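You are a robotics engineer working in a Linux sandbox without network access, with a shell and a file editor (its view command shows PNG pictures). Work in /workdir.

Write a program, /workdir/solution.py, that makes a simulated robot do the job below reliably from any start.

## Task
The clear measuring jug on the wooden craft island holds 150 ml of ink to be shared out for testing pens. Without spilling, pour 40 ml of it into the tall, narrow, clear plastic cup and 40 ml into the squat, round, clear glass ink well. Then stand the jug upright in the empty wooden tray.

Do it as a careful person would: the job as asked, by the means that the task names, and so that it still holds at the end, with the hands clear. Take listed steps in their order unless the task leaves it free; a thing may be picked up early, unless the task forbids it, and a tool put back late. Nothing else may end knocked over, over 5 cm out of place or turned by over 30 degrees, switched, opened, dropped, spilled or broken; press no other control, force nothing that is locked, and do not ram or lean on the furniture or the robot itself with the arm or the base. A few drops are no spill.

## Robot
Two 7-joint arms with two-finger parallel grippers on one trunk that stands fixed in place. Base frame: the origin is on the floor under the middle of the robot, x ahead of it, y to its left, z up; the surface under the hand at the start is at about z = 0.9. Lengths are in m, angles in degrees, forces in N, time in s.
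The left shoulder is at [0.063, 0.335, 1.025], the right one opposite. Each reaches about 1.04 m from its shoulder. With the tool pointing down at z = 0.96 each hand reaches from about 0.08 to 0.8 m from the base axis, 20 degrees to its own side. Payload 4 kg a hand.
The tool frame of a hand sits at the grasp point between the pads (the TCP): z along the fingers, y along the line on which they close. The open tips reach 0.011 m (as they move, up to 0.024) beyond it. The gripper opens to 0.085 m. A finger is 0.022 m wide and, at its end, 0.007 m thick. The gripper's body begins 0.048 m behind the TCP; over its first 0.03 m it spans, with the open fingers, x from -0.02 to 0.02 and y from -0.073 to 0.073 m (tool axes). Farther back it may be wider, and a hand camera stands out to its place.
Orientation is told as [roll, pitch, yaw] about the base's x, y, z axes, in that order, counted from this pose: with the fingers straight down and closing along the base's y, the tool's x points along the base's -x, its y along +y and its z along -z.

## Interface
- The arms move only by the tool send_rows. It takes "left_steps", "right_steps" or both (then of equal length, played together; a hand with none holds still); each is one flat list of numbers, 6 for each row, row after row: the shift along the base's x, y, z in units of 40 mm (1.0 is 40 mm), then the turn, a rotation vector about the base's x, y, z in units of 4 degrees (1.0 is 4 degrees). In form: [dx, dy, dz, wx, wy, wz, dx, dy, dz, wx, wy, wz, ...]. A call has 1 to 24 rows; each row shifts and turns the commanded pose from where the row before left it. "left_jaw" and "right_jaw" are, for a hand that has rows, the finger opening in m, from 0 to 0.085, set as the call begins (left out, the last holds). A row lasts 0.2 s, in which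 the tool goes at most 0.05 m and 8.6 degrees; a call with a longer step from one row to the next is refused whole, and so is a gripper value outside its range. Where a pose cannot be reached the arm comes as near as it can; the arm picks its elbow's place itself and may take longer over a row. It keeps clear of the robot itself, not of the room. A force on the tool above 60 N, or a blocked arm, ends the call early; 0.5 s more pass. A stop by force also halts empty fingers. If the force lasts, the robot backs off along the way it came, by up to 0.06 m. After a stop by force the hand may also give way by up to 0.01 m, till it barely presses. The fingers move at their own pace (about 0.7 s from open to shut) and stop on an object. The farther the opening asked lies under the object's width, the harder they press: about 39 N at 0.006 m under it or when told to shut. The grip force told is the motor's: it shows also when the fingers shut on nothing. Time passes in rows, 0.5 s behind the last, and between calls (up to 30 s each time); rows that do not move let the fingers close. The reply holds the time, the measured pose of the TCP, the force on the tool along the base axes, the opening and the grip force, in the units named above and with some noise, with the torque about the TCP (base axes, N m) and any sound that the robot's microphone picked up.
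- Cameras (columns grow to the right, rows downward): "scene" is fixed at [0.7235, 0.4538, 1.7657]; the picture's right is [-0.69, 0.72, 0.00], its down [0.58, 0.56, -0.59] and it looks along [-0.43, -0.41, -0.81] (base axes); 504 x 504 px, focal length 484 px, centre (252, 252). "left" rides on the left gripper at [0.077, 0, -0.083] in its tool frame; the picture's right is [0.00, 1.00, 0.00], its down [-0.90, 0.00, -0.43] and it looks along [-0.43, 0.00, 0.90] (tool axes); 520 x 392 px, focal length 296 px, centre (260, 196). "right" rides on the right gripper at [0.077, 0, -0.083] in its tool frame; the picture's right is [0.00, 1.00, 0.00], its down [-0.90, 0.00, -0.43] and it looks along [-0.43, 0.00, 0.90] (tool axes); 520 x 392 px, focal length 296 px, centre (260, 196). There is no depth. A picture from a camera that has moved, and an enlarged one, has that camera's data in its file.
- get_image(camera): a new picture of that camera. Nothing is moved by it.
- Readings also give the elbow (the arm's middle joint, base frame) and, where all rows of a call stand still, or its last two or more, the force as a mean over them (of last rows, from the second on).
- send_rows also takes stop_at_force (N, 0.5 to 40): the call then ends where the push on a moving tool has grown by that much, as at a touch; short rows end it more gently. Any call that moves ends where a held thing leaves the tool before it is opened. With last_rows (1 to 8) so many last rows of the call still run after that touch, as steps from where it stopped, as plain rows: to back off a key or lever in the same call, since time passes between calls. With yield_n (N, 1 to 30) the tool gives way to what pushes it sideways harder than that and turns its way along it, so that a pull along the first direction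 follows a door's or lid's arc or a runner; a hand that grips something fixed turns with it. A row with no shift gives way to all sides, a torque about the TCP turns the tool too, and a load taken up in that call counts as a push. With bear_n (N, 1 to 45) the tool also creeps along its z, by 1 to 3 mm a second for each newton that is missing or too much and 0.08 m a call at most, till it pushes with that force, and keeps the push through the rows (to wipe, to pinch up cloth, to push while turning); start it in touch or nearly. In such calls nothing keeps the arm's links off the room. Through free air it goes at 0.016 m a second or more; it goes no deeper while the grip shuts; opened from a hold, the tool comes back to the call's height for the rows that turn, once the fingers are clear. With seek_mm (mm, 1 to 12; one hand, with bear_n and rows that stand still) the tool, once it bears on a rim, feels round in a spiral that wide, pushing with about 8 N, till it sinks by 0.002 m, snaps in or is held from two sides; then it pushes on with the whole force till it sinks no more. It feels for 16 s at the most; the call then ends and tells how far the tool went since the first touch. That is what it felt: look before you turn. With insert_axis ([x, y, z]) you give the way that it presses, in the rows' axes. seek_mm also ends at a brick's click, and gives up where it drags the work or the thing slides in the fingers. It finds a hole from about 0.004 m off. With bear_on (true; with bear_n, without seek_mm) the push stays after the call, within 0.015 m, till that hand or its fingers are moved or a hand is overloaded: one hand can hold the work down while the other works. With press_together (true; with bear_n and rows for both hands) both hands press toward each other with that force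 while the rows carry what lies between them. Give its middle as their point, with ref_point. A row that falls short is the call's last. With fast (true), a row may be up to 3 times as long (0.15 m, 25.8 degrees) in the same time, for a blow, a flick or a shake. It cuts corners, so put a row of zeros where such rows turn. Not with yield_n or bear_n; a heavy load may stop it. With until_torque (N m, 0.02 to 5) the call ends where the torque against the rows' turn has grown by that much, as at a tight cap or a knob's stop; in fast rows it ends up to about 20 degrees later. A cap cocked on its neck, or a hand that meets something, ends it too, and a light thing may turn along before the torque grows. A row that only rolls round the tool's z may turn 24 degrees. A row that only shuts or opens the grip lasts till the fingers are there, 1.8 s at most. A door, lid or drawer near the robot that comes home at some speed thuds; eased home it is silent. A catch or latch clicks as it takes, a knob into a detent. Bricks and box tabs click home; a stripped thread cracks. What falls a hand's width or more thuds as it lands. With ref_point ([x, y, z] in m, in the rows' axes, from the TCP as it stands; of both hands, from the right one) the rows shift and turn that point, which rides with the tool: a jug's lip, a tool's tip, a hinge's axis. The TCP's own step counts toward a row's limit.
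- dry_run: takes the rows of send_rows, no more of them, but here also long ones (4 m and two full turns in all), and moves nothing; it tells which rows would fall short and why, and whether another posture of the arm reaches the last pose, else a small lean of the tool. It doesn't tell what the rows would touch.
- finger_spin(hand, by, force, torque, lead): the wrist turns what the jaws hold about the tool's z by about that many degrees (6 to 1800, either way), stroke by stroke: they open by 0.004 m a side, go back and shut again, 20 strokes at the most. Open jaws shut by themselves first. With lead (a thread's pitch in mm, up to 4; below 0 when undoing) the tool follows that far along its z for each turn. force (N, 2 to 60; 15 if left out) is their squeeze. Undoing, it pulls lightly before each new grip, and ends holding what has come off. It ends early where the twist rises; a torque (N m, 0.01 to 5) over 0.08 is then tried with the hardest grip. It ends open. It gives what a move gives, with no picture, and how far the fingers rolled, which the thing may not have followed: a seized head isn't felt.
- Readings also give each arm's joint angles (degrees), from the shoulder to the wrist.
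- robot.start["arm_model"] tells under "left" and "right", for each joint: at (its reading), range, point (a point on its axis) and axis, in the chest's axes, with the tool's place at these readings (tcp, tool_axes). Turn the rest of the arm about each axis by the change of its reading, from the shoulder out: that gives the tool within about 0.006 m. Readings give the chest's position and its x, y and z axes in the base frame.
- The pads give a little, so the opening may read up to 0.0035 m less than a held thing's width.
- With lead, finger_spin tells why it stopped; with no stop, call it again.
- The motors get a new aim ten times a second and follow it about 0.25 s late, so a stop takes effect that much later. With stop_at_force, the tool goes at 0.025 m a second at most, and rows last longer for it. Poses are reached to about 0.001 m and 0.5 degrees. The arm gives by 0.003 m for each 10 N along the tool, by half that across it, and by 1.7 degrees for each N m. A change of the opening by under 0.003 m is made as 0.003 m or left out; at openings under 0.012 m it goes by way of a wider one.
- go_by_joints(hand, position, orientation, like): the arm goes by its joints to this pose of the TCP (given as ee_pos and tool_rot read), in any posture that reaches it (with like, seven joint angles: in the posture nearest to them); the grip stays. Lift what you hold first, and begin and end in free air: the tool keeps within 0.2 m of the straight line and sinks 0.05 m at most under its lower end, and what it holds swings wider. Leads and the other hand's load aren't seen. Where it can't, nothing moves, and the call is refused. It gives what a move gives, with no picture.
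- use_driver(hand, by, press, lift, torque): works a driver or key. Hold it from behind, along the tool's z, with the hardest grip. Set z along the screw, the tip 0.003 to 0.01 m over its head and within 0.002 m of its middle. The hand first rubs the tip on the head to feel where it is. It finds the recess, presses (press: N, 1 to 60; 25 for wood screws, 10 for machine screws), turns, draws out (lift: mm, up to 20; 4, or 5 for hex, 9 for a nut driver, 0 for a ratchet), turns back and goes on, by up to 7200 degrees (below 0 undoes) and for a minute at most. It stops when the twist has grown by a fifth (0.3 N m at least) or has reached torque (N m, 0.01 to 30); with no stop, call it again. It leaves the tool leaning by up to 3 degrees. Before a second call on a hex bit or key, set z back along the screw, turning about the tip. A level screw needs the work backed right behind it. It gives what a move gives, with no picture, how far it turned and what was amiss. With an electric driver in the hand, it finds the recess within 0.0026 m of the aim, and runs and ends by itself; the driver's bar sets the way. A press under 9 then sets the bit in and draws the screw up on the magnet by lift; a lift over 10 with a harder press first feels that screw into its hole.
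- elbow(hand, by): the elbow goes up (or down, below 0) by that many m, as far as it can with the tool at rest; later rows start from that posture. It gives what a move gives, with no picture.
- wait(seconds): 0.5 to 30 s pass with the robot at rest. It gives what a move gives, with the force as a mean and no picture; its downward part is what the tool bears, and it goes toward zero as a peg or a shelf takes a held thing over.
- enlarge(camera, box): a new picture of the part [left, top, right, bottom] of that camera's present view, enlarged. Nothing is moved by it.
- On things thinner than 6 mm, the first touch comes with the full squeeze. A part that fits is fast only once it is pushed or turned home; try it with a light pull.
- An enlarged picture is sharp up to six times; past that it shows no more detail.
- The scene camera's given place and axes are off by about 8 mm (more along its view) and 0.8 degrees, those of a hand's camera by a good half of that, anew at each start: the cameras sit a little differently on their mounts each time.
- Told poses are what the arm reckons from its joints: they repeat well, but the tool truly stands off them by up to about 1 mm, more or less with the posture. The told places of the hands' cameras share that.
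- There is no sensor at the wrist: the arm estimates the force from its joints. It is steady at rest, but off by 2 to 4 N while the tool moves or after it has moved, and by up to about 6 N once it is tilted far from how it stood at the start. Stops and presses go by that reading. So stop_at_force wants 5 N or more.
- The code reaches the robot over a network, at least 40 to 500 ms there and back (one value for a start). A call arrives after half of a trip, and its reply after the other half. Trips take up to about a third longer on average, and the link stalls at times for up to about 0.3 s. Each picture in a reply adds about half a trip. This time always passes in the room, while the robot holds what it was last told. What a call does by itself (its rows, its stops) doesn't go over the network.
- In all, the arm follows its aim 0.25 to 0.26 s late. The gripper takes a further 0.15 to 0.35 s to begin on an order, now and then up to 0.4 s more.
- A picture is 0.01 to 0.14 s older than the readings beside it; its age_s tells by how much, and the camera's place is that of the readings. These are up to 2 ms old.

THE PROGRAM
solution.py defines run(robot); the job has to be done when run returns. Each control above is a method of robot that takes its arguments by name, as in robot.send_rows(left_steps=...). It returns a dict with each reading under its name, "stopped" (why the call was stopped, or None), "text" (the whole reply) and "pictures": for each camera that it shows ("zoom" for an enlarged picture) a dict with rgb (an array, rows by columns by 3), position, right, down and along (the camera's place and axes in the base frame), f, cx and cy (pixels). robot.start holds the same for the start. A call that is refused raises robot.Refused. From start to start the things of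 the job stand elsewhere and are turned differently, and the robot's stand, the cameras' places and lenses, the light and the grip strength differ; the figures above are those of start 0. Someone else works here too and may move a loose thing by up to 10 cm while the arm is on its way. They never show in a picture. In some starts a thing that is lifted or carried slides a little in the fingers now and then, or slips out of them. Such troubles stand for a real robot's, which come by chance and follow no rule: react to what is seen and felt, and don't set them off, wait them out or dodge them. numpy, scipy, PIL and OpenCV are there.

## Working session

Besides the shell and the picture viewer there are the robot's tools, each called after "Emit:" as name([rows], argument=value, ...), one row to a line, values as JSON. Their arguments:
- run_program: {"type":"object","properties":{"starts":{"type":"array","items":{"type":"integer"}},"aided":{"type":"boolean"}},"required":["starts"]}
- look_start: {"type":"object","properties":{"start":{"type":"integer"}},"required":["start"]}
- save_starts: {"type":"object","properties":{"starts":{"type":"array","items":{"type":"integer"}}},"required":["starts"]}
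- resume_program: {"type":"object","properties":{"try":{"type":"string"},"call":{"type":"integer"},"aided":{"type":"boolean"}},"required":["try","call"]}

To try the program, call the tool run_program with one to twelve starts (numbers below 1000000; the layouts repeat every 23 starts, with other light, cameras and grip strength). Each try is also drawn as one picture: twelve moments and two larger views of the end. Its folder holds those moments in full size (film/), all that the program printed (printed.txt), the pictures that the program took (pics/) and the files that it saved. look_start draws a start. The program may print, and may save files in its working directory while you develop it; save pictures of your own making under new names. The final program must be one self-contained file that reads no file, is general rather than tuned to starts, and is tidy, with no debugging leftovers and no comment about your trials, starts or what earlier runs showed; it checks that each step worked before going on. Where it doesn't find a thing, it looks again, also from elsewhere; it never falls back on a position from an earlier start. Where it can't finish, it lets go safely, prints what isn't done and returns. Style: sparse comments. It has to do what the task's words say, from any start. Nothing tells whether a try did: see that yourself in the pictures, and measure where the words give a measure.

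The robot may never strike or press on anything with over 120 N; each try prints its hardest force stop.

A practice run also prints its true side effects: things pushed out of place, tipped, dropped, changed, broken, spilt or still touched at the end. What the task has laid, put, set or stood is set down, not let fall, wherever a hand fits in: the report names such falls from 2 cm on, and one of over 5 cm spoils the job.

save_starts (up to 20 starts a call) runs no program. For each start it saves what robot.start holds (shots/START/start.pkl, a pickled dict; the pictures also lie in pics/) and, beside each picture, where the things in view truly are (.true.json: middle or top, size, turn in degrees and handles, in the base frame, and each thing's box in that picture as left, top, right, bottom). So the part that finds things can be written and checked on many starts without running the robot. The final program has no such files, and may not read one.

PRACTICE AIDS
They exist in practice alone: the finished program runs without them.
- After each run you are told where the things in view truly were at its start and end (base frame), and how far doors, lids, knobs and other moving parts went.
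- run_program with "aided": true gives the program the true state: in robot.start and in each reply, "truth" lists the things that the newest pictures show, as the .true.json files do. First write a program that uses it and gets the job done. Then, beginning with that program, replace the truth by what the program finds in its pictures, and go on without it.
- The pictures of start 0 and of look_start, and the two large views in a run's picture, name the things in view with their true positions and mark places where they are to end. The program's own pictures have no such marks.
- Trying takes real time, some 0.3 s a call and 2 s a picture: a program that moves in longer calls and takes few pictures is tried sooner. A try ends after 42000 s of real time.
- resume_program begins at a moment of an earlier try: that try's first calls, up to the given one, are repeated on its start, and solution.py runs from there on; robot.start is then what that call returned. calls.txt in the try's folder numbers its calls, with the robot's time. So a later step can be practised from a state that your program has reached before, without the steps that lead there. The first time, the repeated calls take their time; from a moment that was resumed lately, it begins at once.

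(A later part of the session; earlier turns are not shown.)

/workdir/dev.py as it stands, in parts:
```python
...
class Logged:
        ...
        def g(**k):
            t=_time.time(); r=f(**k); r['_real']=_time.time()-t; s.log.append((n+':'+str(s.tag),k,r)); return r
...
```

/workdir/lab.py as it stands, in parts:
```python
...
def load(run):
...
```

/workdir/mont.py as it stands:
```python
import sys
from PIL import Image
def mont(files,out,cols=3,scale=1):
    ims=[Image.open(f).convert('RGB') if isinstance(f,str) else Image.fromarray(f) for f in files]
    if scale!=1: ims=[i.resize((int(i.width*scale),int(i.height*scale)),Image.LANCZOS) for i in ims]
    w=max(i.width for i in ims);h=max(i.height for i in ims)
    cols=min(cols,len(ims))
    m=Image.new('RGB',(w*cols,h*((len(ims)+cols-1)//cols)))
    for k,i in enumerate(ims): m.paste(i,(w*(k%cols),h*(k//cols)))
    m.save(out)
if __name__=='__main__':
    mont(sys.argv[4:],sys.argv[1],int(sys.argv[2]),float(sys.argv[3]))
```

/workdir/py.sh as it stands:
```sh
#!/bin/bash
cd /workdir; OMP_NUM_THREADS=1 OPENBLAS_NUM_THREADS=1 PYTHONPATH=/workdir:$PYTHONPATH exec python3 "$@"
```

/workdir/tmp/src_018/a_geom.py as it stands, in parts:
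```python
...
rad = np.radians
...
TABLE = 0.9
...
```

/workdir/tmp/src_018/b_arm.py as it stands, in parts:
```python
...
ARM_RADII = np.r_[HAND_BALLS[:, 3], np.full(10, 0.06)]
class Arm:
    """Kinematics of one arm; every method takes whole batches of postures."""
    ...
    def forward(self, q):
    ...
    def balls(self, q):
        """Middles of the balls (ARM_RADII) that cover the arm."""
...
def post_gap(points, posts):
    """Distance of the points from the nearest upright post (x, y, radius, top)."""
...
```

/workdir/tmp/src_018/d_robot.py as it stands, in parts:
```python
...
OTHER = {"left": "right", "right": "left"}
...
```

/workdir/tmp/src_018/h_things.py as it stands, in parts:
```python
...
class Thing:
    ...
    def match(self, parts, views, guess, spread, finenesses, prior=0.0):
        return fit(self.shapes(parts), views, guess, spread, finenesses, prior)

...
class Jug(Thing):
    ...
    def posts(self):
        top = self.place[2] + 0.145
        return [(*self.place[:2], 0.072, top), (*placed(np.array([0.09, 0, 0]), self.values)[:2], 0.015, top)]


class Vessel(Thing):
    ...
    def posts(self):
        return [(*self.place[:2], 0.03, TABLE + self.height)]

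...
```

```bash
cd /workdir; sed -n 260,480p src/i_job.py; cat dev.py devjob.py
```

```text
        way = np.linalg.norm(REGION[..., :2] - (self.state if self.hand else self.jug.place)[:2], axis=2)
        score = np.where((x > 0.37) & (x < 0.54) & (np.abs(y) < 0.32) & (room > 0.08),
                         1 + np.minimum(room, 0.1) - 0.1 * np.abs(y) - 0.15 * way, 0)
        for _ in range(6):
            if score.max() > 0:
                place = REGION.reshape(-1, 3)[score.argmax()]
                score[np.linalg.norm(REGION - place, axis=2) < 0.06] = 0
                yield Spot(place)

    def detour(self):
        """The best carry to a spot from which a new grasp leads on to the goals, as (spot, hand, leg)."""
        best, merit = None, (0, 0)
        for spot in self.spots():
            tried = []
            for hand, leg in self.legs([spot]):
                if len(tried) < 5 and all(abs(wrap(leg.end[3] - yaw)) > 0.6 for yaw in tried):
                    tried.append(leg.end[3])
                    for _, onward in self.grasps(leg.end, self.goals)[:1]:
                        if (onward.reach, -onward.cost - leg.cost) > merit:
                            best, merit = (spot, hand, leg), (onward.reach, -onward.cost - leg.cost)
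                    if merit > (len(self.goals), -0.7 - 0.8 * len(self.goals)):
                        return best
        return best

    def next_leg(self):
        """The next carry: to the next goal or, if this grasp is loose or cannot get there, to a spot."""
        direct = [(self.goals[0], hand, leg) for hand, leg in self.legs(self.goals)[:1]]
        if direct and (self.goals[0] is self.tray or not self.loose):
            return direct[0]
        detour = self.detour()
        if direct:
            self.retakes = self.retakes - 1 if detour else 0
        elif not detour:
            raise Failed(f"no way to bring the jug to the {self.goals[0].name}")
        return detour or direct[0]

    def take(self, hand, leg, thickness):
        """Close the hand on a part of the handle that is so thick."""
        body, (p, R) = self.body, leg.hold.tool(leg.start)
        aside = 0.003 * heading(leg.start[3])
        back = p + aside - BACK_OFF * R[:, 2]
        above = body.arms[hand].solve(leg.q[None], back[None] + RISE * UP, R[None], 8)[0][0]
        self.make_way(hand, np.vstack([np.linspace(body.joints(hand), above, 8), leg.q]))
        if not body.swing(hand, above, self.posts()):
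            body.stow(hand, self.posts())
            raise Again("the way to the jug was not free")
        if (body.line(hand, back, R, stop_at_force=8, **{hand + "_jaw": thickness + 0.02})
                or not self.in_place(self.jug, [self.look(hand)])
                or body.line(hand, p + aside, stop_at_force=8) or body.line(hand, p)
                or abs(body.jaw(hand, 0) - thickness) > 0.005):
            self.withdraw(hand, thickness, back + max(body.aim[hand][0][2] - back[2], 0) * UP)
            self.find_again(self.jug)

    def turn_jug(self):
        """If the handle points awkwardly, turn the jug by it where it stands; tells whether it did."""
        foot, yaw, ways = self.jug.place, self.jug.values[2], []
        if not self.turns or self.grasps(standing(foot, yaw), self.goals, LEANS[:1]):
            return False
        for turn in rad([25, -25, 45, -45, 65, -65, 90, -90, 120, -120]):
            path = standing(foot, yaw + turn * np.r_[0, eased(4 + int(abs(turn) / rad(4)))])
            legs = [(hand, leg) for hand, arm in self.body.arms.items() for leg in plan_turn(arm, path, self.obstacles(hand))]
            if legs and jug_gap(path, self.posts(but=[self.jug])).min() > 0.008:
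                for _, onward in self.grasps(path[-1], self.goals, LEANS[:1])[:1]:
                    nearest = min(legs, key=lambda item: -SIDE[item[0]] * foot[1])
                    ways.append(((onward.reach, -onward.cost - 0.5 * abs(turn)), path, *nearest))
        if not ways:
            return False
        _, path, hand, leg = max(ways, key=lambda way: way[0])
        self.note("turn", hand, np.degrees(path[-1, 3] - yaw))
        self.turns -= 1
        self.take(hand, leg, YOKE_WIDTH)
        self.make_way(hand, leg.postures)
        self.body.rows(hand, zip(*leg.hold.tool(path[1:])))
        self.jug.values[2] = leg.end[3]
        self.withdraw(hand, YOKE_WIDTH)
        self.find(self.jug)
        return True

    def pick_up(self, hand, leg):
        self.take(hand, leg, BAR_WIDTH)
        self.hand, self.state, self.grasped, self.slide = hand, leg.start, leg.hold, np.zeros(4)
        self.gripped, self.doser = self.width(hand), Doser()
        self.set_hold(leg.hold)
        self.move([leg.start + 0.025 * LIFT], 0.007)
        self.look(hand); self.note("lifted", self.width(hand))
        self.jug.base = 0.0

    def carry(self, leg, hover):
        self.set_hold(leg.hold)
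        self.make_way(self.hand, leg.postures)
        for count in range(12, 90, 2):
            states = carry(self.body.arms[self.hand], self.hold[None], leg.start[None], leg.end[None], hover, leg.style[None], count)[0]
            p, R = self.hold.tool(states)
            if (np.linalg.norm(np.diff(p, axis=0), axis=1).max() < 0.035
                    and np.linalg.norm(turn_of(R[1:] @ transpose(R[:-1])), axis=1).max() < rad(8)):
                break
        self.move(states[:1])
        self.move(states[1:])

    def watch(self, leg):
        """Bring the free hand's camera to the side of where the leg ends; gives its view."""
        other, yaw = OTHER[self.hand], leg.end[3]
        target = jug_points(leg.end, np.array([[-0.04, 0, 0.1]]))[0] * [1, 1, 0] + (TABLE + 0.08) * UP
        sides = np.ravel([[angle, -angle] for angle in (125, 108, 90, 140, 70)])
        if not self.body.aim_camera(other, target, yaw + rad(sides), rad([28, 38, 48]), [0.28, 0.36], self.posts(),
                                    self.body.solid(self.hand, leg.postures[15:])):
            return None
        return self.look(other)

    def put_down(self, end, leeway=0.015):
        """Lower the jug onto the state end until it bears there, and let go."""
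        p, R = self.hold.tool(end)
        stopped = (self.body.line(self.hand, p + 0.006 * UP, R, stop_at_force=9)
                   or self.body.line(self.hand, p - 0.015 * UP, step=0.002, stop_at_force=6))
        self.state = self.measured_state()
        self.note("touch", stopped, self.state[2] - end[2])
        self.check_grip(None)
        if self.state[2] > end[2] + leeway + 0.05 * abs(self.slide[2]):
            self.bare &= np.linalg.norm(REGION[..., :2] - jug_points(end, np.zeros((1, 3)))[0, :2], axis=2) > 0.04
            self.retire()
            raise Again("the jug met something on its way down")
        self.let_go()

    def set_down(self, goal, leg):
        hand, view = self.hand, self.watch(leg)
        if goal is self.tray:
            self.confirm(goal, [self.look(hand)] + [view] * (view is not None))
        self.check_hold(goal, view)
        self.put_down(goal.visit(self.body.arms[hand], leg.end[3:4], [])[0][0, 0])
        self.jug.base = goal.floor
        if view is None or not self.pick_out(self.jug, [self.look(OTHER[hand])], 0.04):
            self.find(self.jug)
        if goal is self.tray and not goal.holds(self.jug):
            raise Again("the jug is not in the tray")

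    # ------------------------------------------------------------ pouring

    def fill(self, vessel, leg):
        """Pour in doses, reading the level after each."""
        view, yaw = self.watch(leg), leg.end[3]
        if view is None:
            vessel.barred.append(yaw)
            raise Again(f"the {vessel.name} cannot be watched there")
        self.confirm_vessel(vessel, view)
        self.move([pouring(vessel, yaw, READY_TILT) + 0.03 * LIFT], 0.02)
        self.check_hold(vessel, view)
        self.move([pouring(vessel, yaw, READY_TILT)])
        self.confirm_vessel(vessel, view)
        self.doser.doubt(0.0003)
        while vessel.amount < SHARE - 2.5:
            self.check_hold(vessel, view)
            if vessel.doses > (8 if vessel.amount else 2):
                raise Failed(f"the level in the {vessel.name} does not rise as it should")
            held = self.jug.amount
            top = self.doser.choose(held, SHARE - vessel.amount)
            vessel.doses += 1
            self.move(pouring(vessel, yaw, dose_tilts(top)))
            self.robot.wait(seconds=1)
            self.confirm_vessel(vessel, view)
            self.note("dose", vessel, top, held)
            if abs(self.width(self.hand) - self.gripped) < 0.0005:
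                self.doser.learn(held, top, held - self.jug.amount)
        self.retire()

    # ------------------------------------------------------------ the whole

    def step(self):
        if not self.hand:
            if not self.jug.faced:
                self.find_handle()
            if self.turn_jug():
                return
        goal, hand, leg = self.next_leg()
        self.note("leg", goal, hand, leg)
        if not self.hand:
            self.pick_up(hand, leg)
            return
        self.carry(leg, goal.hover)
        if isinstance(goal, Vessel):
            self.fill(goal, leg)
        else:
            self.set_down(goal, leg)
        if goal is self.goals[0]:
            self.goals.pop(0)

    def work(self):
        self.survey()
        for _ in range(36):
            try:
                self.step()
            except Again as news:
                print(f"Planning anew: {news}.")
            if not self.goals:
                return
        raise Failed("too many setbacks")

    def leave(self):
        """Stand the jug somewhere safe if it is still held, and take the hands away."""
        for goal in [self.tray, *self.spots()] if self.hand else []:
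            with suppress(Again, Failed, self.robot.Refused):
                for _, leg in self.legs([goal])[:1] if self.hand else []:
                    self.carry(leg, goal.hover)
                    self.put_down(leg.end, 0.03)
        for hand in OTHER:
            if hand != self.hand:
                self.body.stow(hand, self.posts())


def run(robot):
    job = Job(robot)
    try:
        job.work()
    except (Failed, robot.Refused) as trouble:
        print(f"Stopped: {trouble}.")
    job.leave()
    print(f"The cup holds {job.cup.amount:.0f} ml and the ink well {job.well.amount:.0f} ml.")
    for goal in job.goals:
        print("Not done:", "standing the jug in the tray." if goal is job.tray else f"filling the {goal.name}.")
    if job.hand:
        print(f"No safe place was within reach, so the {job.hand} hand still holds the jug.")
import pickle as _pk, time as _time
class Logged:
    def __init__(s,robot):
        s._r=robot; s.start=robot.start; s.Refused=robot.Refused; s.log=[('start',{},robot.start)]; s.tag=''; s.t0=_time.time()
    def __getattr__(s,n):
        f=getattr(s._r,n)
        def g(**k):
            t=_time.time(); r=f(**k); r['_real']=_time.time()-t; s.log.append((n+':'+str(s.tag),k,r)); return r
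        return g
    def save(s): _pk.dump(s.log,open('log.pkl','wb'))
import os, traceback
NAMES={'jug':'measuring jug','cup':'pen cup','ink well':'ink well','tray':'finished work tray'}
def _tv(T,th):
    t=T.get(NAMES[th.name])
    if t is None: return None
    y=rad(t['yaw']); c=np.array(t['centre'])-(.0135*heading(y) if th.name=='jug' else 0); return np.r_[c[:2],y]
def _err(x,T,th):
    tv=_tv(T,th)
    if x is None or tv is None: return '-'
    d=x-tv; per={'jug':360,'cup':90,'ink well':1e-9,'tray':180}[th.name]
    return '%.0f,%.0f,%.0f'%(d[0]*1000,d[1]*1000,(np.degrees(d[2])+per/2)%per-per/2)
def true_hold(T,tool):
    t=T['measuring jug']; c=np.array(t['centre']); h=np.array(t['handles'][0]); return c,h,t['tilt']
class Dev(Job):
    def truth(s):
        T={}
        for e in s.robot.log:
            for t in e[2].get('truth',[]): T[t['name']]=t
        return T
    def note(s,kind,*a):
        T=s.truth(); t=s.body.state['time_s']; r=s.robot
        rec=dict(hand=s.hand,hold=None if s.hold is None else (s.hold.p,s.hold.R),state=s.state,amount=s.jug.amount,mounts={h:m.copy() for h,m in s.mounts.items()},
                 values={th.name:th.values for th in s.things},bias=float(1e4*s.doser.belief@s.doser.heads/s.doser.belief.sum()),slide=s.slide,grasped=None if s.grasped is None else (s.grasped.p,s.grasped.R),vamount={th.name:th.amount for th in (s.cup,s.well)})
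        if kind in('search','confirm'): txt='%s %s m%.2f'%(a[0].name[-4:],_err(a[1],T,a[0]),a[2]); rec.update(name=a[0].name,x=a[1])
        elif kind=='hold':
            p,R=s.body.pose(s.hand); A=R@a[0].R.T; c=p+A@(np.array([.0135,0,.0725])-a[0].p); j=T.get('measuring jug')
            txt='y%.0f z%.0f r%.0f t%.1f m%.2f tilt %.1f'%(*a[1][:2]*1e3,*np.degrees(a[1][2:4]),a[2],np.degrees(np.arccos(A[2,2])))
            if j: txt+='/%d e%s%s'%(j['tilt'],((c-j['centre'])@A*1000).round().astype(int),((p+A@(np.array([.0935,0,.08])-a[0].p)-j['handles'][0])@A*1000).round().astype(int))
            txt+=' w%.1f'%(1000*s.body.state[s.hand+'_grip_width']); rec.update(new=(a[0].p,a[0].R),V=a[1],match=a[2])
        elif kind=='dose': txt='%.2f V%.0f +%.1f now %.1f b%.0f'%(np.degrees(a[1]),a[2],a[2]-s.jug.amount,a[0].amount,rec['bias']); rec.update(name=a[0].name,top=a[1],held=a[2],now=a[0].amount)
        elif kind=='leg': txt='%s %s r%d c%.1f'%(a[0].name[-4:],a[1],a[2].reach,a[2].cost)
        else: txt=' '.join(str(x.round(4) if hasattr(x,'round') else x)[:50] for x in a)
        r.log.append(('note:'+kind,rec,{})); s.out.write('%.0f %s %s\n'%(t,kind,txt)); s.out.flush()
def run(robot):
    r=Logged(robot); n=int(os.getcwd().split('start')[-1]); 
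    if 'vary' in globals(): vary(n)
    j=Dev(r); j.out=open('notes.txt','w')
    try:
        try: j.work()
        except (Failed,robot.Refused) as e: print('STOPPED',e); j.out.write(traceback.format_exc())
        j.leave(); print('left',[g.name for g in j.goals],round(j.cup.amount,1),round(j.well.amount,1))
    except Exception: print(traceback.format_exc().strip().split("\n")[-1][-150:]); j.out.write(traceback.format_exc())
    finally: print(j.body.state['time_s']); r.save()
```

```bash
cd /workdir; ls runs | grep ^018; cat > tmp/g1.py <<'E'
import pickle,glob,numpy as np
rows=[]
for d in sorted(glob.glob('runs/018_*')):
    L=pickle.load(open(d+'/log.pkl','rb')); prev=None
    for n,k,r in L:
        if n.startswith('go_by') and prev is not None:
            h=k['hand']; a=np.array(prev[h+'_joint angles']); b=np.array(r[h+'_joint angles'])
            rows.append((d[-3:],prev['time_s'],r['time_s']-prev['time_s'],np.abs(b-a).max(),np.abs(b-a).argmax(),np.abs(b-np.array(k['like'])).max(),np.linalg.norm(np.array(prev[h+'_ee_pos'])-r[h+'_ee_pos']),r['text'][:0]))
        if 'time_s' in r and 'left_joint angles' in r: prev=r
rows.sort(key=lambda x:x[3])
for x in rows[::4]+rows[-12:]: print('%s t%.0f dur %.1f dq %.0f j%d miss %.1f dp %.2f %s'%x)
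E
./py.sh tmp/g1.py
```

```text
018_start261
018_start289
018_start290
018_start293
018_start294
018_start295
018_start296
018_start297
018_start298
018_start300
018_start301
018_start303
261 t87 dur 13.3 dq 0 j0 miss 5.5 dp 0.00 
289 t302 dur 1.9 dq 16 j3 miss 2.2 dp 0.03 
294 t219 dur 1.8 dq 17 j3 miss 7.5 dp 0.15 
289 t300 dur 2.4 dq 20 j4 miss 1.7 dp 0.09 
298 t140 dur 2.7 dq 26 j6 miss 0.2 dp 0.10 
297 t227 dur 2.1 dq 28 j1 miss 4.0 dp 0.21 
289 t233 dur 2.8 dq 30 j2 miss 0.5 dp 0.23 
298 t200 dur 3.0 dq 32 j6 miss 2.2 dp 0.10 
298 t137 dur 3.0 dq 34 j2 miss 1.8 dp 0.10 
297 t48 dur 3.4 dq 35 j3 miss 1.2 dp 0.22 
295 t26 dur 3.1 dq 38 j6 miss 0.9 dp 0.19 
300 t26 dur 3.7 dq 38 j6 miss 0.6 dp 0.19 
294 t25 dur 2.9 dq 38 j6 miss 0.3 dp 0.19 
290 t99 dur 4.0 dq 39 j1 miss 0.4 dp 0.54 
290 t142 dur 2.9 dq 39 j1 miss 3.5 dp 0.54 
298 t315 dur 2.8 dq 39 j6 miss 0.6 dp 0.29 
290 t190 dur 3.6 dq 42 j1 miss 4.8 dp 0.45 
300 t251 dur 3.0 dq 43 j3 miss 1.0 dp 0.22 
300 t386 dur 3.6 dq 45 j1 miss 0.3 dp 0.24 
298 t207 dur 9.1 dq 46 j2 miss 4.3 dp 0.18 
300 t297 dur 3.5 dq 47 j4 miss 3.8 dp 0.07 
295 t49 dur 3.7 dq 48 j3 miss 0.2 dp 0.30 
294 t140 dur 3.5 dq 49 j1 miss 2.3 dp 0.57 
303 t298 dur 3.5 dq 50 j1 miss 3.7 dp 0.48 
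294 t100 dur 4.1 dq 51 j2 miss 3.6 dp 0.57 
301 t300 dur 3.9 dq 52 j3 miss 1.8 dp 0.19 
303 t146 dur 4.8 dq 52 j6 miss 0.6 dp 0.07 
301 t291 dur 3.7 dq 54 j5 miss 4.2 dp 0.43 
301 t246 dur 4.4 dq 55 j6 miss 0.2 dp 0.24 
300 t69 dur 16.9 dq 56 j0 miss 0.7 dp 0.61 
294 t220 dur 3.2 dq 56 j1 miss 1.1 dp 0.42 
290 t217 dur 4.2 dq 57 j5 miss 5.8 dp 0.79 
289 t112 dur 4.2 dq 58 j6 miss 7.4 dp 0.12 
296 t124 dur 4.1 dq 58 j1 miss 0.8 dp 0.17 
298 t203 dur 4.4 dq 59 j6 miss 1.5 dp 0.15 
296 t306 dur 3.4 dq 60 j3 miss 3.1 dp 0.27 
293 t234 dur 4.4 dq 61 j3 miss 1.9 dp 0.33 
303 t241 dur 4.4 dq 62 j2 miss 9.7 dp 0.54 
298 t311 dur 4.6 dq 62 j6 miss 2.0 dp 0.45 
298 t287 dur 4.4 dq 63 j3 miss 1.0 dp 0.29 
289 t88 dur 3.7 dq 64 j2 miss 0.4 dp 0.43 
301 t185 dur 4.8 dq 66 j0 miss 5.9 dp 0.67 
293 t223 dur 4.6 dq 69 j5 miss 4.7 dp 0.48 
261 t66 dur 21.7 dq 71 j0 miss 5.5 dp 0.13 
297 t40 dur 8.1 dq 73 j6 miss 4.2 dp 0.14 
300 t54 dur 6.2 dq 74 j6 miss 3.5 dp 0.42 
298 t34 dur 5.0 dq 76 j6 miss 1.7 dp 0.12 
293 t37 dur 5.7 dq 76 j6 miss 1.3 dp 0.12 
297 t35 dur 5.1 dq 76 j6 miss 1.9 dp 0.12 
295 t34 dur 5.1 dq 76 j6 miss 1.9 dp 0.12 
298 t500 dur 4.5 dq 79 j0 miss 5.8 dp 0.27 
298 t417 dur 5.0 dq 81 j2 miss 0.4 dp 0.21 
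295 t40 dur 9.6 dq 85 j6 miss 6.1 dp 0.18 
300 t259 dur 6.4 dq 92 j6 miss 0.1 dp 0.17 
301 t20 dur 6.1 dq 95 j6 miss 4.0 dp 0.16 
289 t19 dur 5.8 dq 96 j6 miss 3.6 dp 0.16 
300 t20 dur 6.5 dq 96 j6 miss 5.4 dp 0.16 
293 t31 dur 6.4 dq 99 j2 miss 2.7 dp 0.12 
298 t222 dur 5.9 dq 100 j5 miss 4.2 dp 0.58 
295 t29 dur 5.7 dq 101 j2 miss 1.7 dp 0.12 
303 t30 dur 6.2 dq 102 j2 miss 0.4 dp 0.12 
298 t114 dur 6.3 dq 104 j6 miss 1.2 dp 0.14 
295 t110 dur 6.5 dq 107 j6 miss 0.3 dp 0.13 
303 t132 dur 7.2 dq 108 j6 miss 3.6 dp 0.22 
298 t124 dur 6.8 dq 109 j6 miss 3.7 dp 0.20 
261 t58 dur 7.6 dq 112 j6 miss 0.7 dp 0.19 
293 t77 dur 7.7 dq 129 j6 miss 4.8 dp 0.36 
297 t0 dur 7.8 dq 136 j6 miss 2.4 dp 0.17 
300 t0 dur 8.2 dq 141 j6 miss 3.7 dp 0.18 
301 t40 dur 12.3 dq 145 j6 miss 3.4 dp 0.36 
261 t41 dur 11.8 dq 148 j6 miss 5.1 dp 0.31 
300 t265 dur 9.6 dq 150 j6 miss 1.3 dp 0.20 
296 t296 dur 9.7 dq 162 j0 miss 8.8 dp 0.55 
289 t54 dur 20.8 dq 169 j5 miss 1.4 dp 0.23 
303 t159 dur 15.6 dq 173 j5 miss 0.9 dp 0.15 
289 t95 dur 10.4 dq 181 j5 miss 21.2 dp 0.16 
289 t386 dur 10.5 dq 192 j5 miss 0.3 dp 0.67 
296 t8 dur 11.3 dq 197 j6 miss 1.2 dp 0.17 
293 t8 dur 11.9 dq 202 j6 miss 1.6 dp 0.17 
301 t156 dur 17.7 dq 205 j5 miss 5.4 dp 0.26 
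297 t8 dur 11.8 dq 208 j6 miss 1.2 dp 0.21 
298 t357 dur 13.6 dq 211 j5 miss 5.0 dp 0.50 
298 t144 dur 21.8 dq 302 j4 miss 3.8 dp 0.28 
261 t354 dur 12.6 dq 206 j5 miss 3.9 dp 0.57 
293 t257 dur 14.9 dq 207 j5 miss 10.1 dp 0.68 
289 t8 dur 11.5 dq 208 j6 miss 0.3 dp 0.21 
297 t8 dur 11.8 dq 208 j6 miss 1.2 dp 0.21 
295 t76 dur 14.5 dq 209 j5 miss 0.5 dp 0.21 
300 t86 dur 12.2 dq 210 j6 miss 2.6 dp 0.20 
298 t77 dur 14.1 dq 211 j6 miss 0.6 dp 0.16 
298 t357 dur 13.6 dq 211 j5 miss 5.0 dp 0.50 
296 t57 dur 26.2 dq 218 j6 miss 6.7 dp 0.11 
303 t86 dur 18.3 dq 292 j6 miss 2.1 dp 0.09 
295 t142 dur 23.0 dq 298 j4 miss 1.8 dp 0.27 
298 t144 dur 21.8 dq 302 j4 miss 3.8 dp 0.28 
```

```bash
cd /workdir; cat runs/018_start298/notes.txt | head -30; ls runs/018_start298 runs/018_start298/film; cat tmp/u4.py
```

```text
39 search jug 0,2,110 m0.40
56 search jug 0,1,-0 m0.18
56 search tray -1,3,0 m0.61
56 search well 2,0,0 m0.41
56 search cup 1,-0,-1 m0.38
56 turn left 90.0
95 confirm jug 1,0,1 m0.31
131 search jug -1,2,-1 m0.43
144 search jug -2,1,-0 m0.22
144 leg cup left r3 c1.7
170 confirm jug -1,-2,9 m0.34
195 search jug -2,1,9 m0.41
207 search jug -2,1,0 m0.20
207 leg cup right r2 c5.6
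232 confirm jug 2,1,1 m0.37
239 lifted 0.0097
239 leg cup right r2 c3.0
248 confirm cup 0,-1,3 m0.15
250 hold y8 z2 r0 t-2.4 m0.18 tilt 50.0/50 e[-1 -2  2][-2 -2  2] w9.7
254 confirm cup 0,-1,5 m0.18
254 hold y10 z1 r-2 t-3.3 m0.15 tilt 50.0/50 e[-1 -2  0][-1 -4  0] w10.1
262 confirm cup 1,-1,1 m0.39
262 dose 72.20 V150 +19.2 now 19.2 b81
262 hold y12 z-0 r0 t-0.4 m0.19 tilt 49.9/50 e[-1 -1 -1][-2  0 -1] w10.1
268 leg spot right r1 c0.3
291 hold y12 z0 r2 t-0.5 m0.23 tilt 1.2/1 e[0 0 1][0 0 0] w10.1
299 touch stopped in row 9 (right hand): the force on the to 0.0023
306 search jug -0,-2,1 m0.45
325 search jug -2,1,-1 m0.17
325 leg cup left r3 c2.1
runs/018_start298:
calls.txt
film
film.png
log.pkl
notes.txt
pics
printed.txt
solution.py

runs/018_start298/film:
00_0s.png
01_25s.png
02_56s.png
03_99s.png
04_121s.png
05_166s.png
06_207s.png
07_248s.png
08_299s.png
09_357s.png
10_445s.png
11_505s.png
from lab import *
L=pickle.load(open('runs/%s/log.pkl'%sys.argv[1],'rb')); t0,t1=float(sys.argv[2]),float(sys.argv[3]); t=0
for tag,k,r in L:
    t=r.get('time_s',t)
    if not t0<=t<=t1 or 'left_ee_pos' not in r: continue
    h=k.get('hand','left' if 'left_steps' in k else 'right')
    T={t['name']:t for t in r.get('truth',[])}
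    s=' '.join('%s y%d t%d'%(T[n]['centre'],T[n]['yaw'],T[n]['tilt']) for n in('measuring jug',) if n in T)
    print(tag[:4],'%.0f'%t,h[0],k.get(h+'_jaw',''),np.round(r[h+'_ee_pos'],3),np.round(r[h+'_ft_force']),r[h+'_grip_width'],(r['stopped'] or '')[:20],s,np.round(r[h+'_joint angles']).astype(int) if len(sys.argv)>4 else '')
```

```bash
cd /workdir; ./py.sh tmp/u4.py 018_start298 135 175 q; cat > tmp/g2.py <<'E'
from lab import *
L=pickle.load(open('runs/018_start298/log.pkl','rb'))
for tag,k,r in L:
    if tag.startswith('go_by') and 160<r['time_s']<170: print(k); print(r['text'][:1500])
E
./py.sh tmp/g2.py; grep -n "go_by" runs/018_start298/calls.txt | cut -c1-150 | sed -n 14,22p
```

```text
go_b 137 l  [0.477 0.338 1.222] [-1. -1. -0.] 0.085  [0.49, 0.203, 0.972] y-17 t0 [ -38   24  -58   53 -168 -110   77]
go_b 140 r  [0.412 0.098 1.222] [ 1. -0. -1.] 0.085  [0.49, 0.203, 0.972] y-17 t0 [  54   32   14   30  -11  109 -167]
go_b 143 l  [0.384 0.383 1.204] [-0. -0. -0.] 0.085  [0.49, 0.203, 0.972] y-17 t0 [ -34    9  -40   70 -166 -108   52]
go_b 144 l  [0.338 0.232 1.215] [ 0. -0.  1.] 0.085  [0.49, 0.203, 0.972] y-17 t0 [ -12  -15  -38   90 -168  -87   38]
go_b 166 l  [0.59  0.244 1.083] [0. 2. 0.] 0.085  [0.496, 0.209, 0.972] y-26 t0 [ -32   68  -38   52  134 -107  -71]
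send 170 l 0.03 [0.589 0.245 1.003] [0. 1. 1.] 0.0296  [0.496, 0.209, 0.972] y-26 t0 [ -31   74  -34   53  136 -105  -63]
send 171 l 0.03 [0.589 0.245 1.003] [0. 1. 1.] 0.0296  [0.496, 0.209, 0.972] y-26 t0 [ -31   74  -34   53  136 -105  -63]
send 172 l  [0.589 0.245 1.003] [0. 1. 1.] 0.0296  [0.496, 0.209, 0.972] y-26 t0 [ -31   74  -34   53  136 -105  -63]
send 174 l  [0.59  0.244 1.083] [-1.  0. -0.] 0.0296  [0.496, 0.209, 0.972] y-26 t0 [ -32   67  -37   52  133 -107  -70]
{'hand': 'left', 'position': [0.5895742933721834, 0.24464237509996978, 1.0829999999999962], 'orientation': [90.00000000000259, 88.10000000000096, 162.80796629063485], 'like': [-30.98317141456237, 66.79929706978436, -34.38094157213049, 52.49497633372641, 131.12832210444853, -108.08953871193587, -69.50906436967684]}
time_s: 166.2
left_ee_pos: [0.5896, 0.2445, 1.0833]
left_tool_rot: [94.2, 88.3, 167.0]
left_ft_force: [0.2, 1.6, 0.3]
left_torque: [0.04, 0.39, 0.12]
left_grip_width: 0.085
left_grip_force: 0.1
left_joint angles: [-32.1, 67.7, -38.2, 52.5, 133.8, -106.7, -70.6]
left_elbow: [0.385, 0.5423, 1.188]
right_ee_pos: [0.4122, 0.0976, 1.222]
right_tool_rot: [0.2, -9.5, 59.8]
right_ft_force: [0.3, -0.5, 0.5]
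right_torque: [0.2, 0.17, -0.02]
right_grip_width: 0.085
right_grip_force: 0.0
right_joint angles: [53.5, 32.5, 13.6, 29.7, -10.8, 109.1, -167.1]
right_elbow: [0.199, -0.1509, 1.379]
the left forearm leant on something, up to 15 N
chest position: [-0.0, 0.0, 1.0248]
chest axes: [[1.0, 0.0, 0.0], [0.0, 1.0, 0.0], [0.0, 0.0, 1.0]]
39:39 130.8 s go_by_joints
41:41 136.9 s go_by_joints
44:44 139.9 s go_by_joints
47:47 142.6 s go_by_joints
48:48 144.4 s go_by_joints
51:51 166.2 s go_by_joints
58:58 179.0 s go_by_joints
59:59 181.8 s go_by_joints
61:61 184.7 s go_by_joints
```

View /workdir/runs/018_start298/film/05_166s.png

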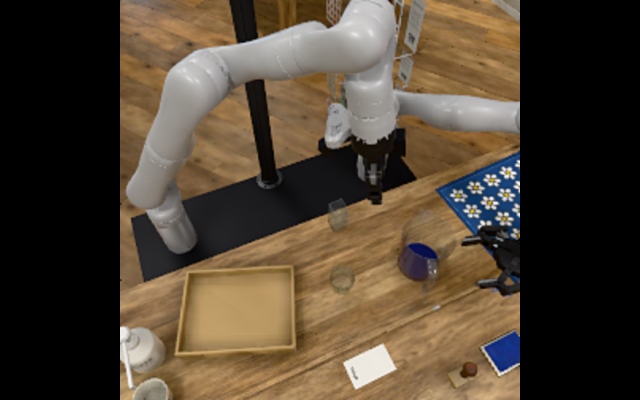

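```bash
cd /workdir; cat > tmp/g3.py <<'E'
import pickle,glob,re,collections,numpy as np
C=collections.Counter()
for d in sorted(glob.glob('runs/01[3-8]_*')):
    try: L=pickle.load(open(d+'/log.pkl','rb'))
    except Exception: continue
    prev=None
    for n,k,r in L:
        for line in r.get('text','').split('\n'):
            if not re.match(r'(time_s|left_|right_|chest|age_s)',line):
                key=re.sub(r'[-\d.]+','#',line)[:110]; C[key]+=1
                if 'lean' in line or 'touch' in line or 'struck' in line: print(d[5:],n,r['time_s'],line[:100], [np.round(x[k['hand']+'_joint angles']).astype(int).tolist() for x in (prev,r)] if 'hand' in k else '')
        if 'left_joint angles' in r: prev=r
for k,v in C.most_common(40): print(v,k)
E
./py.sh tmp/g3.py | cut -c1-260
```

```text
018_start298 go_by_joints: 166.2 the left forearm leant on something, up to 15 N [[-12, -15, -38, 90, -168, -87, 38], [-32, 68, -38, 52, 134, -107, -71]]
2635 
1993 taken
1784 left joints allow a turn about the tool's z of: [#, #]
1615 # times; it has an f, cx and cy of its own
507 right joints allow a turn about the tool's z of: [#, #]
60 stopped in row # (left hand): the force on the tool changed by as much as was asked; the commanded pose now li
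28 stopped in row # (right hand): the force on the tool changed by as much as was asked; the commanded pose now l
4 stopped in row # (right hand): the held thing left the tool; the commanded pose is now the measured one
2 stopped in row # (left hand): the held thing left the tool; the commanded pose is now the measured one
2 left hand out of reach, approached as far as the arm can: row # (row #: joint #, # at its end (# is at the sho
1 heard: thud, thud
1 heard: thud
1 left hand out of reach, approached as far as the arm can: row # (row #: joint # at its end (# is at the should
1 the left forearm leant on something, up to # N
```

```bash
cd /workdir; cat > tmp/g4.py <<'E'
from lab import *
L=pickle.load(open('runs/018_start298/log.pkl','rb'))
arm=Arm(L[0][2],'left')
a=rad([-12,-15,-38,90,-168,-87,38]); b=rad([-32,68,-38,52,134,-107,-71])
jug=Jug(); jug.values=np.array([.477,.207,rad(-17)])
print(np.degrees(arm.low),np.degrees(arm.high))
for name,bb in (('long',b),('short',b-rad([0,0,0,0,360,0,0]))):
  print(name)
  for s in np.linspace(0,1,21):
    q=a+(bb-a)*s; B=arm.balls(q); g=post_gap(B,jug.posts())-ARM_RADII; p,R,pts,_=arm.forward(q)
    print('%.2f'%s,p.round(3),'gap %.3f ball %d'%(g.min(),g.argmin()),'fore %.3f'%g[-5:].min(),'wrist',pts[5].round(2),'tablegap %.3f'%(B[:,2]-TABLE-ARM_RADII).min())
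E
./py.sh tmp/g4.py; cat lab.py | head -20
```

```text
[-175. -126. -175.   12. -175. -117. -175.] [175. 126. 175. 145. 175. 117. 175.]
long
0.00 [0.338 0.235 1.215] gap 0.169 ball 1 fore 0.437 wrist [0.22 0.17 1.49] tablegap 0.065
0.05 [0.38  0.309 1.243] gap 0.175 ball 1 fore 0.424 wrist [0.25 0.18 1.49] tablegap 0.065
0.10 [0.415 0.377 1.282] gap 0.213 ball 1 fore 0.410 wrist [0.29 0.19 1.49] tablegap 0.065
0.15 [0.444 0.438 1.329] gap 0.266 ball 3 fore 0.397 wrist [0.32 0.2  1.49] tablegap 0.065
0.20 [0.468 0.487 1.382] gap 0.306 ball 15 fore 0.383 wrist [0.35 0.22 1.48] tablegap 0.065
0.25 [0.486 0.523 1.438] gap 0.305 ball 16 fore 0.370 wrist [0.39 0.23 1.47] tablegap 0.065
0.30 [0.501 0.544 1.494] gap 0.300 ball 16 fore 0.356 wrist [0.42 0.25 1.46] tablegap 0.065
0.35 [0.513 0.552 1.547] gap 0.296 ball 16 fore 0.342 wrist [0.45 0.27 1.45] tablegap 0.065
0.40 [0.524 0.545 1.593] gap 0.291 ball 16 fore 0.327 wrist [0.48 0.28 1.43] tablegap 0.065
0.45 [0.534 0.525 1.628] gap 0.287 ball 17 fore 0.311 wrist [0.51 0.3  1.41] tablegap 0.065
0.50 [0.545 0.494 1.651] gap 0.278 ball 17 fore 0.295 wrist [0.53 0.33 1.39] tablegap 0.065
0.55 [0.557 0.455 1.659] gap 0.271 ball 17 fore 0.279 wrist [0.56 0.35 1.37] tablegap 0.065
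0.60 [0.569 0.41  1.651] gap 0.263 ball 17 fore 0.263 wrist [0.58 0.37 1.34] tablegap 0.065
0.65 [0.581 0.364 1.625] gap 0.250 ball 24 fore 0.250 wrist [0.6  0.39 1.32] tablegap 0.065
0.70 [0.593 0.32  1.583] gap 0.238 ball 24 fore 0.238 wrist [0.62 0.41 1.29] tablegap 0.065
0.75 [0.604 0.281 1.525] gap 0.230 ball 24 fore 0.230 wrist [0.64 0.43 1.26] tablegap 0.065
0.80 [0.612 0.25  1.452] gap 0.224 ball 24 fore 0.224 wrist [0.65 0.46 1.23] tablegap 0.065
0.85 [0.615 0.229 1.368] gap 0.219 ball 23 fore 0.219 wrist [0.66 0.48 1.19] tablegap 0.065
0.90 [0.613 0.221 1.275] gap 0.173 ball 4 fore 0.218 wrist [0.67 0.5  1.16] tablegap 0.065
0.95 [0.605 0.226 1.178] gap 0.103 ball 2 fore 0.219 wrist [0.68 0.52 1.12] tablegap 0.065
1.00 [0.59  0.246 1.08 ] gap 0.026 ball 0 fore 0.222 wrist [0.68 0.54 1.08] tablegap 0.065
short
0.00 [0.338 0.235 1.215] gap 0.169 ball 1 fore 0.437 wrist [0.22 0.17 1.49] tablegap 0.065
0.05 [0.348 0.227 1.203] gap 0.156 ball 1 fore 0.424 wrist [0.25 0.18 1.49] tablegap 0.065
0.10 [0.359 0.218 1.192] gap 0.145 ball 1 fore 0.410 wrist [0.29 0.19 1.49] tablegap 0.065
0.15 [0.369 0.211 1.181] gap 0.129 ball 0 fore 0.396 wrist [0.32 0.2  1.49] tablegap 0.065
0.20 [0.379 0.203 1.172] gap 0.114 ball 0 fore 0.383 wrist [0.35 0.22 1.48] tablegap 0.065
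0.25 [0.389 0.196 1.164] gap 0.100 ball 0 fore 0.369 wrist [0.39 0.23 1.47] tablegap 0.065
0.30 [0.399 0.19  1.157] gap 0.088 ball 0 fore 0.356 wrist [0.42 0.25 1.46] tablegap 0.065
0.35 [0.41  0.184 1.15 ] gap 0.077 ball 0 fore 0.342 wrist [0.45 0.27 1.45] tablegap 0.065
0.40 [0.422 0.18  1.145] gap 0.068 ball 0 fore 0.327 wrist [0.48 0.29 1.43] tablegap 0.065
0.45 [0.433 0.177 1.14 ] gap 0.060 ball 0 fore 0.311 wrist [0.51 0.3  1.41] tablegap 0.065
0.50 [0.446 0.175 1.136] gap 0.054 ball 0 fore 0.295 wrist [0.53 0.33 1.39] tablegap 0.065
0.55 [0.459 0.174 1.132] gap 0.048 ball 0 fore 0.278 wrist [0.56 0.35 1.37] tablegap 0.065
0.60 [0.472 0.175 1.128] gap 0.044 ball 0 fore 0.263 wrist [0.58 0.37 1.34] tablegap 0.065
0.65 [0.487 0.177 1.124] gap 0.041 ball 0 fore 0.250 wrist [0.6  0.39 1.32] tablegap 0.065
0.70 [0.501 0.182 1.12 ] gap 0.039 ball 0 fore 0.238 wrist [0.62 0.41 1.29] tablegap 0.065
0.75 [0.516 0.188 1.116] gap 0.037 ball 0 fore 0.230 wrist [0.64 0.44 1.26] tablegap 0.065
0.80 [0.531 0.196 1.111] gap 0.036 ball 0 fore 0.224 wrist [0.65 0.46 1.23] tablegap 0.065
0.85 [0.547 0.206 1.105] gap 0.034 ball 0 fore 0.219 wrist [0.66 0.48 1.19] tablegap 0.065
0.90 [0.562 0.217 1.098] gap 0.031 ball 0 fore 0.218 wrist [0.67 0.5  1.16] tablegap 0.065
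0.95 [0.576 0.231 1.09 ] gap 0.028 ball 0 fore 0.219 wrist [0.68 0.52 1.12] tablegap 0.065
1.00 [0.59  0.246 1.08 ] gap 0.026 ball 0 fore 0.222 wrist [0.68 0.54 1.08] tablegap 0.065
import glob,pickle,time,os,sys
for f in sorted(glob.glob('/workdir/src/*.py')): exec(compile(open(f).read(),f,'exec'))
from mont import mont
np.set_printoptions(linewidth=200,suppress=True,precision=3)
def load(run):
    L=pickle.load(open(run+'/log.pkl','rb')); M={h:np.zeros(6) for h in OTHER}; V=[]; T={}; st=L[0][2]
    for tag,k,r in L:
        if 'left_ee_pos' in r: st=r
        for t in r.get('truth',[]): T[t['name']]=t
        for c,p in r.get('pictures',{}).items():
            h=k['camera'] if c=='zoom' else c
            if h=='scene': continue
            v=View(p,M[h]); v.tag=tag.split(':')[-1]; v.hand=h; v.zoom=c=='zoom'; v.truth=dict(T); v.state=st; V.append(v)
    if os.path.exists(run+'/mount.pkl'):
        for h,m in pickle.load(open(run+'/mount.pkl','rb')).items(): M[h][:]=m
    return V,M
def survey(V): return [v for v in V if not v.zoom and v.tag in('start','s0','s1','s2')]
def jugtruth(T):
    j=T['measuring jug']; yaw=rad(j['yaw']); J=np.array(j['centre'])-.0135*heading(yaw); J[2]=TABLE; return J,yaw
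RUNS=sorted(glob.glob('runs/011_*'))
```

```bash
cd /workdir; cat > tmp/g5.py <<'E'
from lab import *
rows=[]
for d in sorted(glob.glob('runs/01[78]_*')):
    L=pickle.load(open(d+'/log.pkl','rb')); prev=None; arms={h:Arm(L[0][2],h) for h in OTHER}; pn=''
    for n,k,r in L:
        if n.startswith('go_by') and prev is not None:
            h=k['hand']; a=rad(prev[h+'_joint angles']); b=rad(r[h+'_joint angles'])
            P=arms[h].forward(np.linspace(a,b,40))[0]; u=P[-1]-P[0]; s=np.clip((P-P[0])@u/(u@u+1e-9),0,1); dev=np.linalg.norm(P-P[0]-s[:,None]*u,axis=1).max(); sink=min(P[0,2],P[-1,2])-P[:,2].min()
            dq=np.degrees(np.abs(b-a)); dur=r['time_s']-prev['time_s']
            rows.append((dev,sink,d[5:],prev['time_s'],dur,dur-.052*dq.max(),dq.max(),dq.argmax(),np.abs(np.degrees(b)-k['like']).max(),pn[:6]))
        if 'left_joint angles' in r: prev=r
        if not n.startswith('note'): pn=n
rows.sort()
print(len(rows), 'median resid', np.median([x[5] for x in rows if x[0]<.15]))
for x in rows:
    if x[0]>.16 or x[1]>.03: print('dev %.2f sink %.3f %s t%.0f dur %.1f res %.1f dq %.0f j%d miss %.0f %s'%x)
E
./py.sh tmp/g5.py
```

```text
532 median resid 1.1968000000000054
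dev 0.05 sink 0.036 017_start300 t253 dur 5.6 res 0.3 dq 101 j2 miss 2 go_by_
dev 0.06 sink 0.037 017_start304 t192 dur 4.8 res 1.4 dq 66 j6 miss 1 get_im
dev 0.08 sink 0.050 017_start300 t60 dur 8.2 res 2.2 dq 116 j6 miss 4 enlarg
dev 0.08 sink 0.052 017_start290 t200 dur 3.9 res 0.6 dq 64 j0 miss 0 go_by_
dev 0.08 sink 0.051 018_start300 t61 dur 8.3 res 2.2 dq 116 j6 miss 2 enlarg
dev 0.08 sink 0.049 017_start304 t231 dur 7.4 res 1.4 dq 115 j6 miss 5 enlarg
dev 0.15 sink 0.032 017_start300 t78 dur 8.8 res 1.0 dq 150 j6 miss 3 go_by_
dev 0.17 sink 0.000 018_start297 t57 dur 15.2 res 9.6 dq 108 j5 miss 1 enlarg
dev 0.17 sink 0.000 018_start297 t217 dur 5.3 res 1.2 dq 79 j5 miss 4 get_im
dev 0.19 sink 0.000 018_start300 t86 dur 12.2 res 1.3 dq 210 j6 miss 3 go_by_
dev 0.19 sink 0.000 017_start293 t72 dur 7.8 res 1.1 dq 129 j6 miss 6 go_by_
dev 0.19 sink 0.000 018_start293 t77 dur 7.7 res 1.0 dq 129 j6 miss 5 go_by_
dev 0.21 sink 0.003 018_start290 t217 dur 4.2 res 1.2 dq 57 j5 miss 6 get_im
dev 0.22 sink 0.000 018_start261 t152 dur 6.7 res 1.5 dq 100 j6 miss 3 send_r
dev 0.24 sink 0.000 018_start289 t386 dur 10.5 res 0.5 dq 192 j5 miss 0 get_im
dev 0.25 sink 0.017 017_start294 t181 dur 6.4 res 1.5 dq 94 j5 miss 2 get_im
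dev 0.25 sink 0.000 018_start297 t72 dur 5.7 res 1.2 dq 86 j5 miss 1 go_by_
dev 0.28 sink 0.005 017_start290 t69 dur 5.9 res 1.4 dq 87 j5 miss 1 go_by_
dev 0.29 sink 0.007 018_start289 t116 dur 19.4 res 10.6 dq 170 j5 miss 1 enlarg
dev 0.29 sink 0.000 018_start289 t54 dur 20.8 res 12.0 dq 169 j5 miss 1 enlarg
dev 0.30 sink 0.000 017_start289 t54 dur 16.7 res 7.9 dq 169 j5 miss 2 enlarg
dev 0.32 sink 0.000 018_start261 t121 dur 9.3 res 0.8 dq 163 j5 miss 6 go_by_
dev 0.33 sink 0.000 017_start297 t65 dur 10.1 res 1.8 dq 160 j5 miss 1 go_by_
dev 0.34 sink 0.092 018_start295 t304 dur 9.1 res 1.2 dq 152 j5 miss 2 get_im
dev 0.34 sink 0.000 017_start298 t64 dur 14.1 res 5.3 dq 170 j6 miss 1 go_by_
dev 0.35 sink 0.015 018_start298 t337 dur 8.3 res 1.4 dq 132 j5 miss 1 go_by_
dev 0.35 sink 0.000 018_start296 t296 dur 9.7 res 1.3 dq 162 j0 miss 9 get_im
dev 0.37 sink 0.000 018_start303 t159 dur 15.6 res 6.6 dq 173 j5 miss 1 enlarg
dev 0.37 sink 0.000 017_start304 t51 dur 13.5 res 5.5 dq 155 j5 miss 4 enlarg
dev 0.37 sink 0.000 018_start298 t185 dur 10.5 res 1.2 dq 180 j5 miss 3 get_im
dev 0.38 sink 0.000 018_start290 t56 dur 20.4 res 10.6 dq 188 j5 miss 2 enlarg
dev 0.38 sink 0.000 018_start289 t95 dur 10.4 res 1.0 dq 181 j5 miss 21 get_im
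dev 0.40 sink 0.076 017_start298 t185 dur 12.4 res 3.0 dq 181 j5 miss 3 send_r
dev 0.42 sink 0.003 018_start301 t320 dur 10.2 res 2.3 dq 151 j5 miss 1 get_im
dev 0.44 sink 0.001 018_start289 t177 dur 13.3 res 3.7 dq 185 j5 miss 2 get_im
dev 0.44 sink 0.000 018_start296 t137 dur 19.0 res 10.5 dq 163 j5 miss 0 enlarg
dev 0.45 sink 0.015 018_start300 t408 dur 10.3 res 1.2 dq 174 j5 miss 6 get_im
dev 0.45 sink 0.000 018_start295 t76 dur 14.5 res 3.6 dq 209 j5 miss 1 go_by_
dev 0.45 sink 0.000 017_start294 t214 dur 11.0 res 0.3 dq 205 j5 miss 2 send_r
dev 0.45 sink 0.000 018_start298 t490 dur 9.9 res 0.8 dq 174 j5 miss 10 get_im
dev 0.47 sink 0.000 018_start303 t86 dur 18.3 res 3.1 dq 292 j6 miss 2 go_by_
dev 0.47 sink 0.000 018_start298 t77 dur 14.1 res 3.1 dq 211 j6 miss 1 go_by_
dev 0.48 sink 0.001 018_start289 t190 dur 12.4 res 1.8 dq 204 j5 miss 5 get_im
dev 0.52 sink 0.000 018_start261 t354 dur 12.6 res 1.9 dq 206 j5 miss 4 get_im
dev 0.53 sink 0.000 017_start300 t285 dur 13.8 res 3.2 dq 204 j5 miss 2 send_r
dev 0.53 sink 0.000 018_start301 t156 dur 17.7 res 7.1 dq 205 j5 miss 5 enlarg
dev 0.54 sink 0.000 017_start304 t243 dur 13.5 res 2.7 dq 207 j5 miss 4 send_r
dev 0.55 sink 0.000 018_start298 t357 dur 13.6 res 2.6 dq 211 j5 miss 5 get_im
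dev 0.55 sink 0.000 017_start297 t225 dur 12.6 res 1.9 dq 206 j5 miss 2 send_r
dev 0.55 sink 0.000 018_start298 t144 dur 21.8 res 6.1 dq 302 j4 miss 4 enlarg
dev 0.56 sink 0.000 018_start293 t257 dur 14.9 res 4.1 dq 207 j5 miss 10 get_im
dev 0.56 sink 0.000 017_start290 t227 dur 13.1 res 1.5 dq 224 j5 miss 1 send_r
dev 0.57 sink 0.000 017_start298 t273 dur 13.6 res 2.0 dq 223 j5 miss 2 send_r
dev 0.57 sink 0.000 017_start293 t267 dur 14.1 res 2.5 dq 224 j5 miss 5 send_r
dev 0.62 sink 0.000 018_start295 t142 dur 23.0 res 7.5 dq 298 j4 miss 2 enlarg
```

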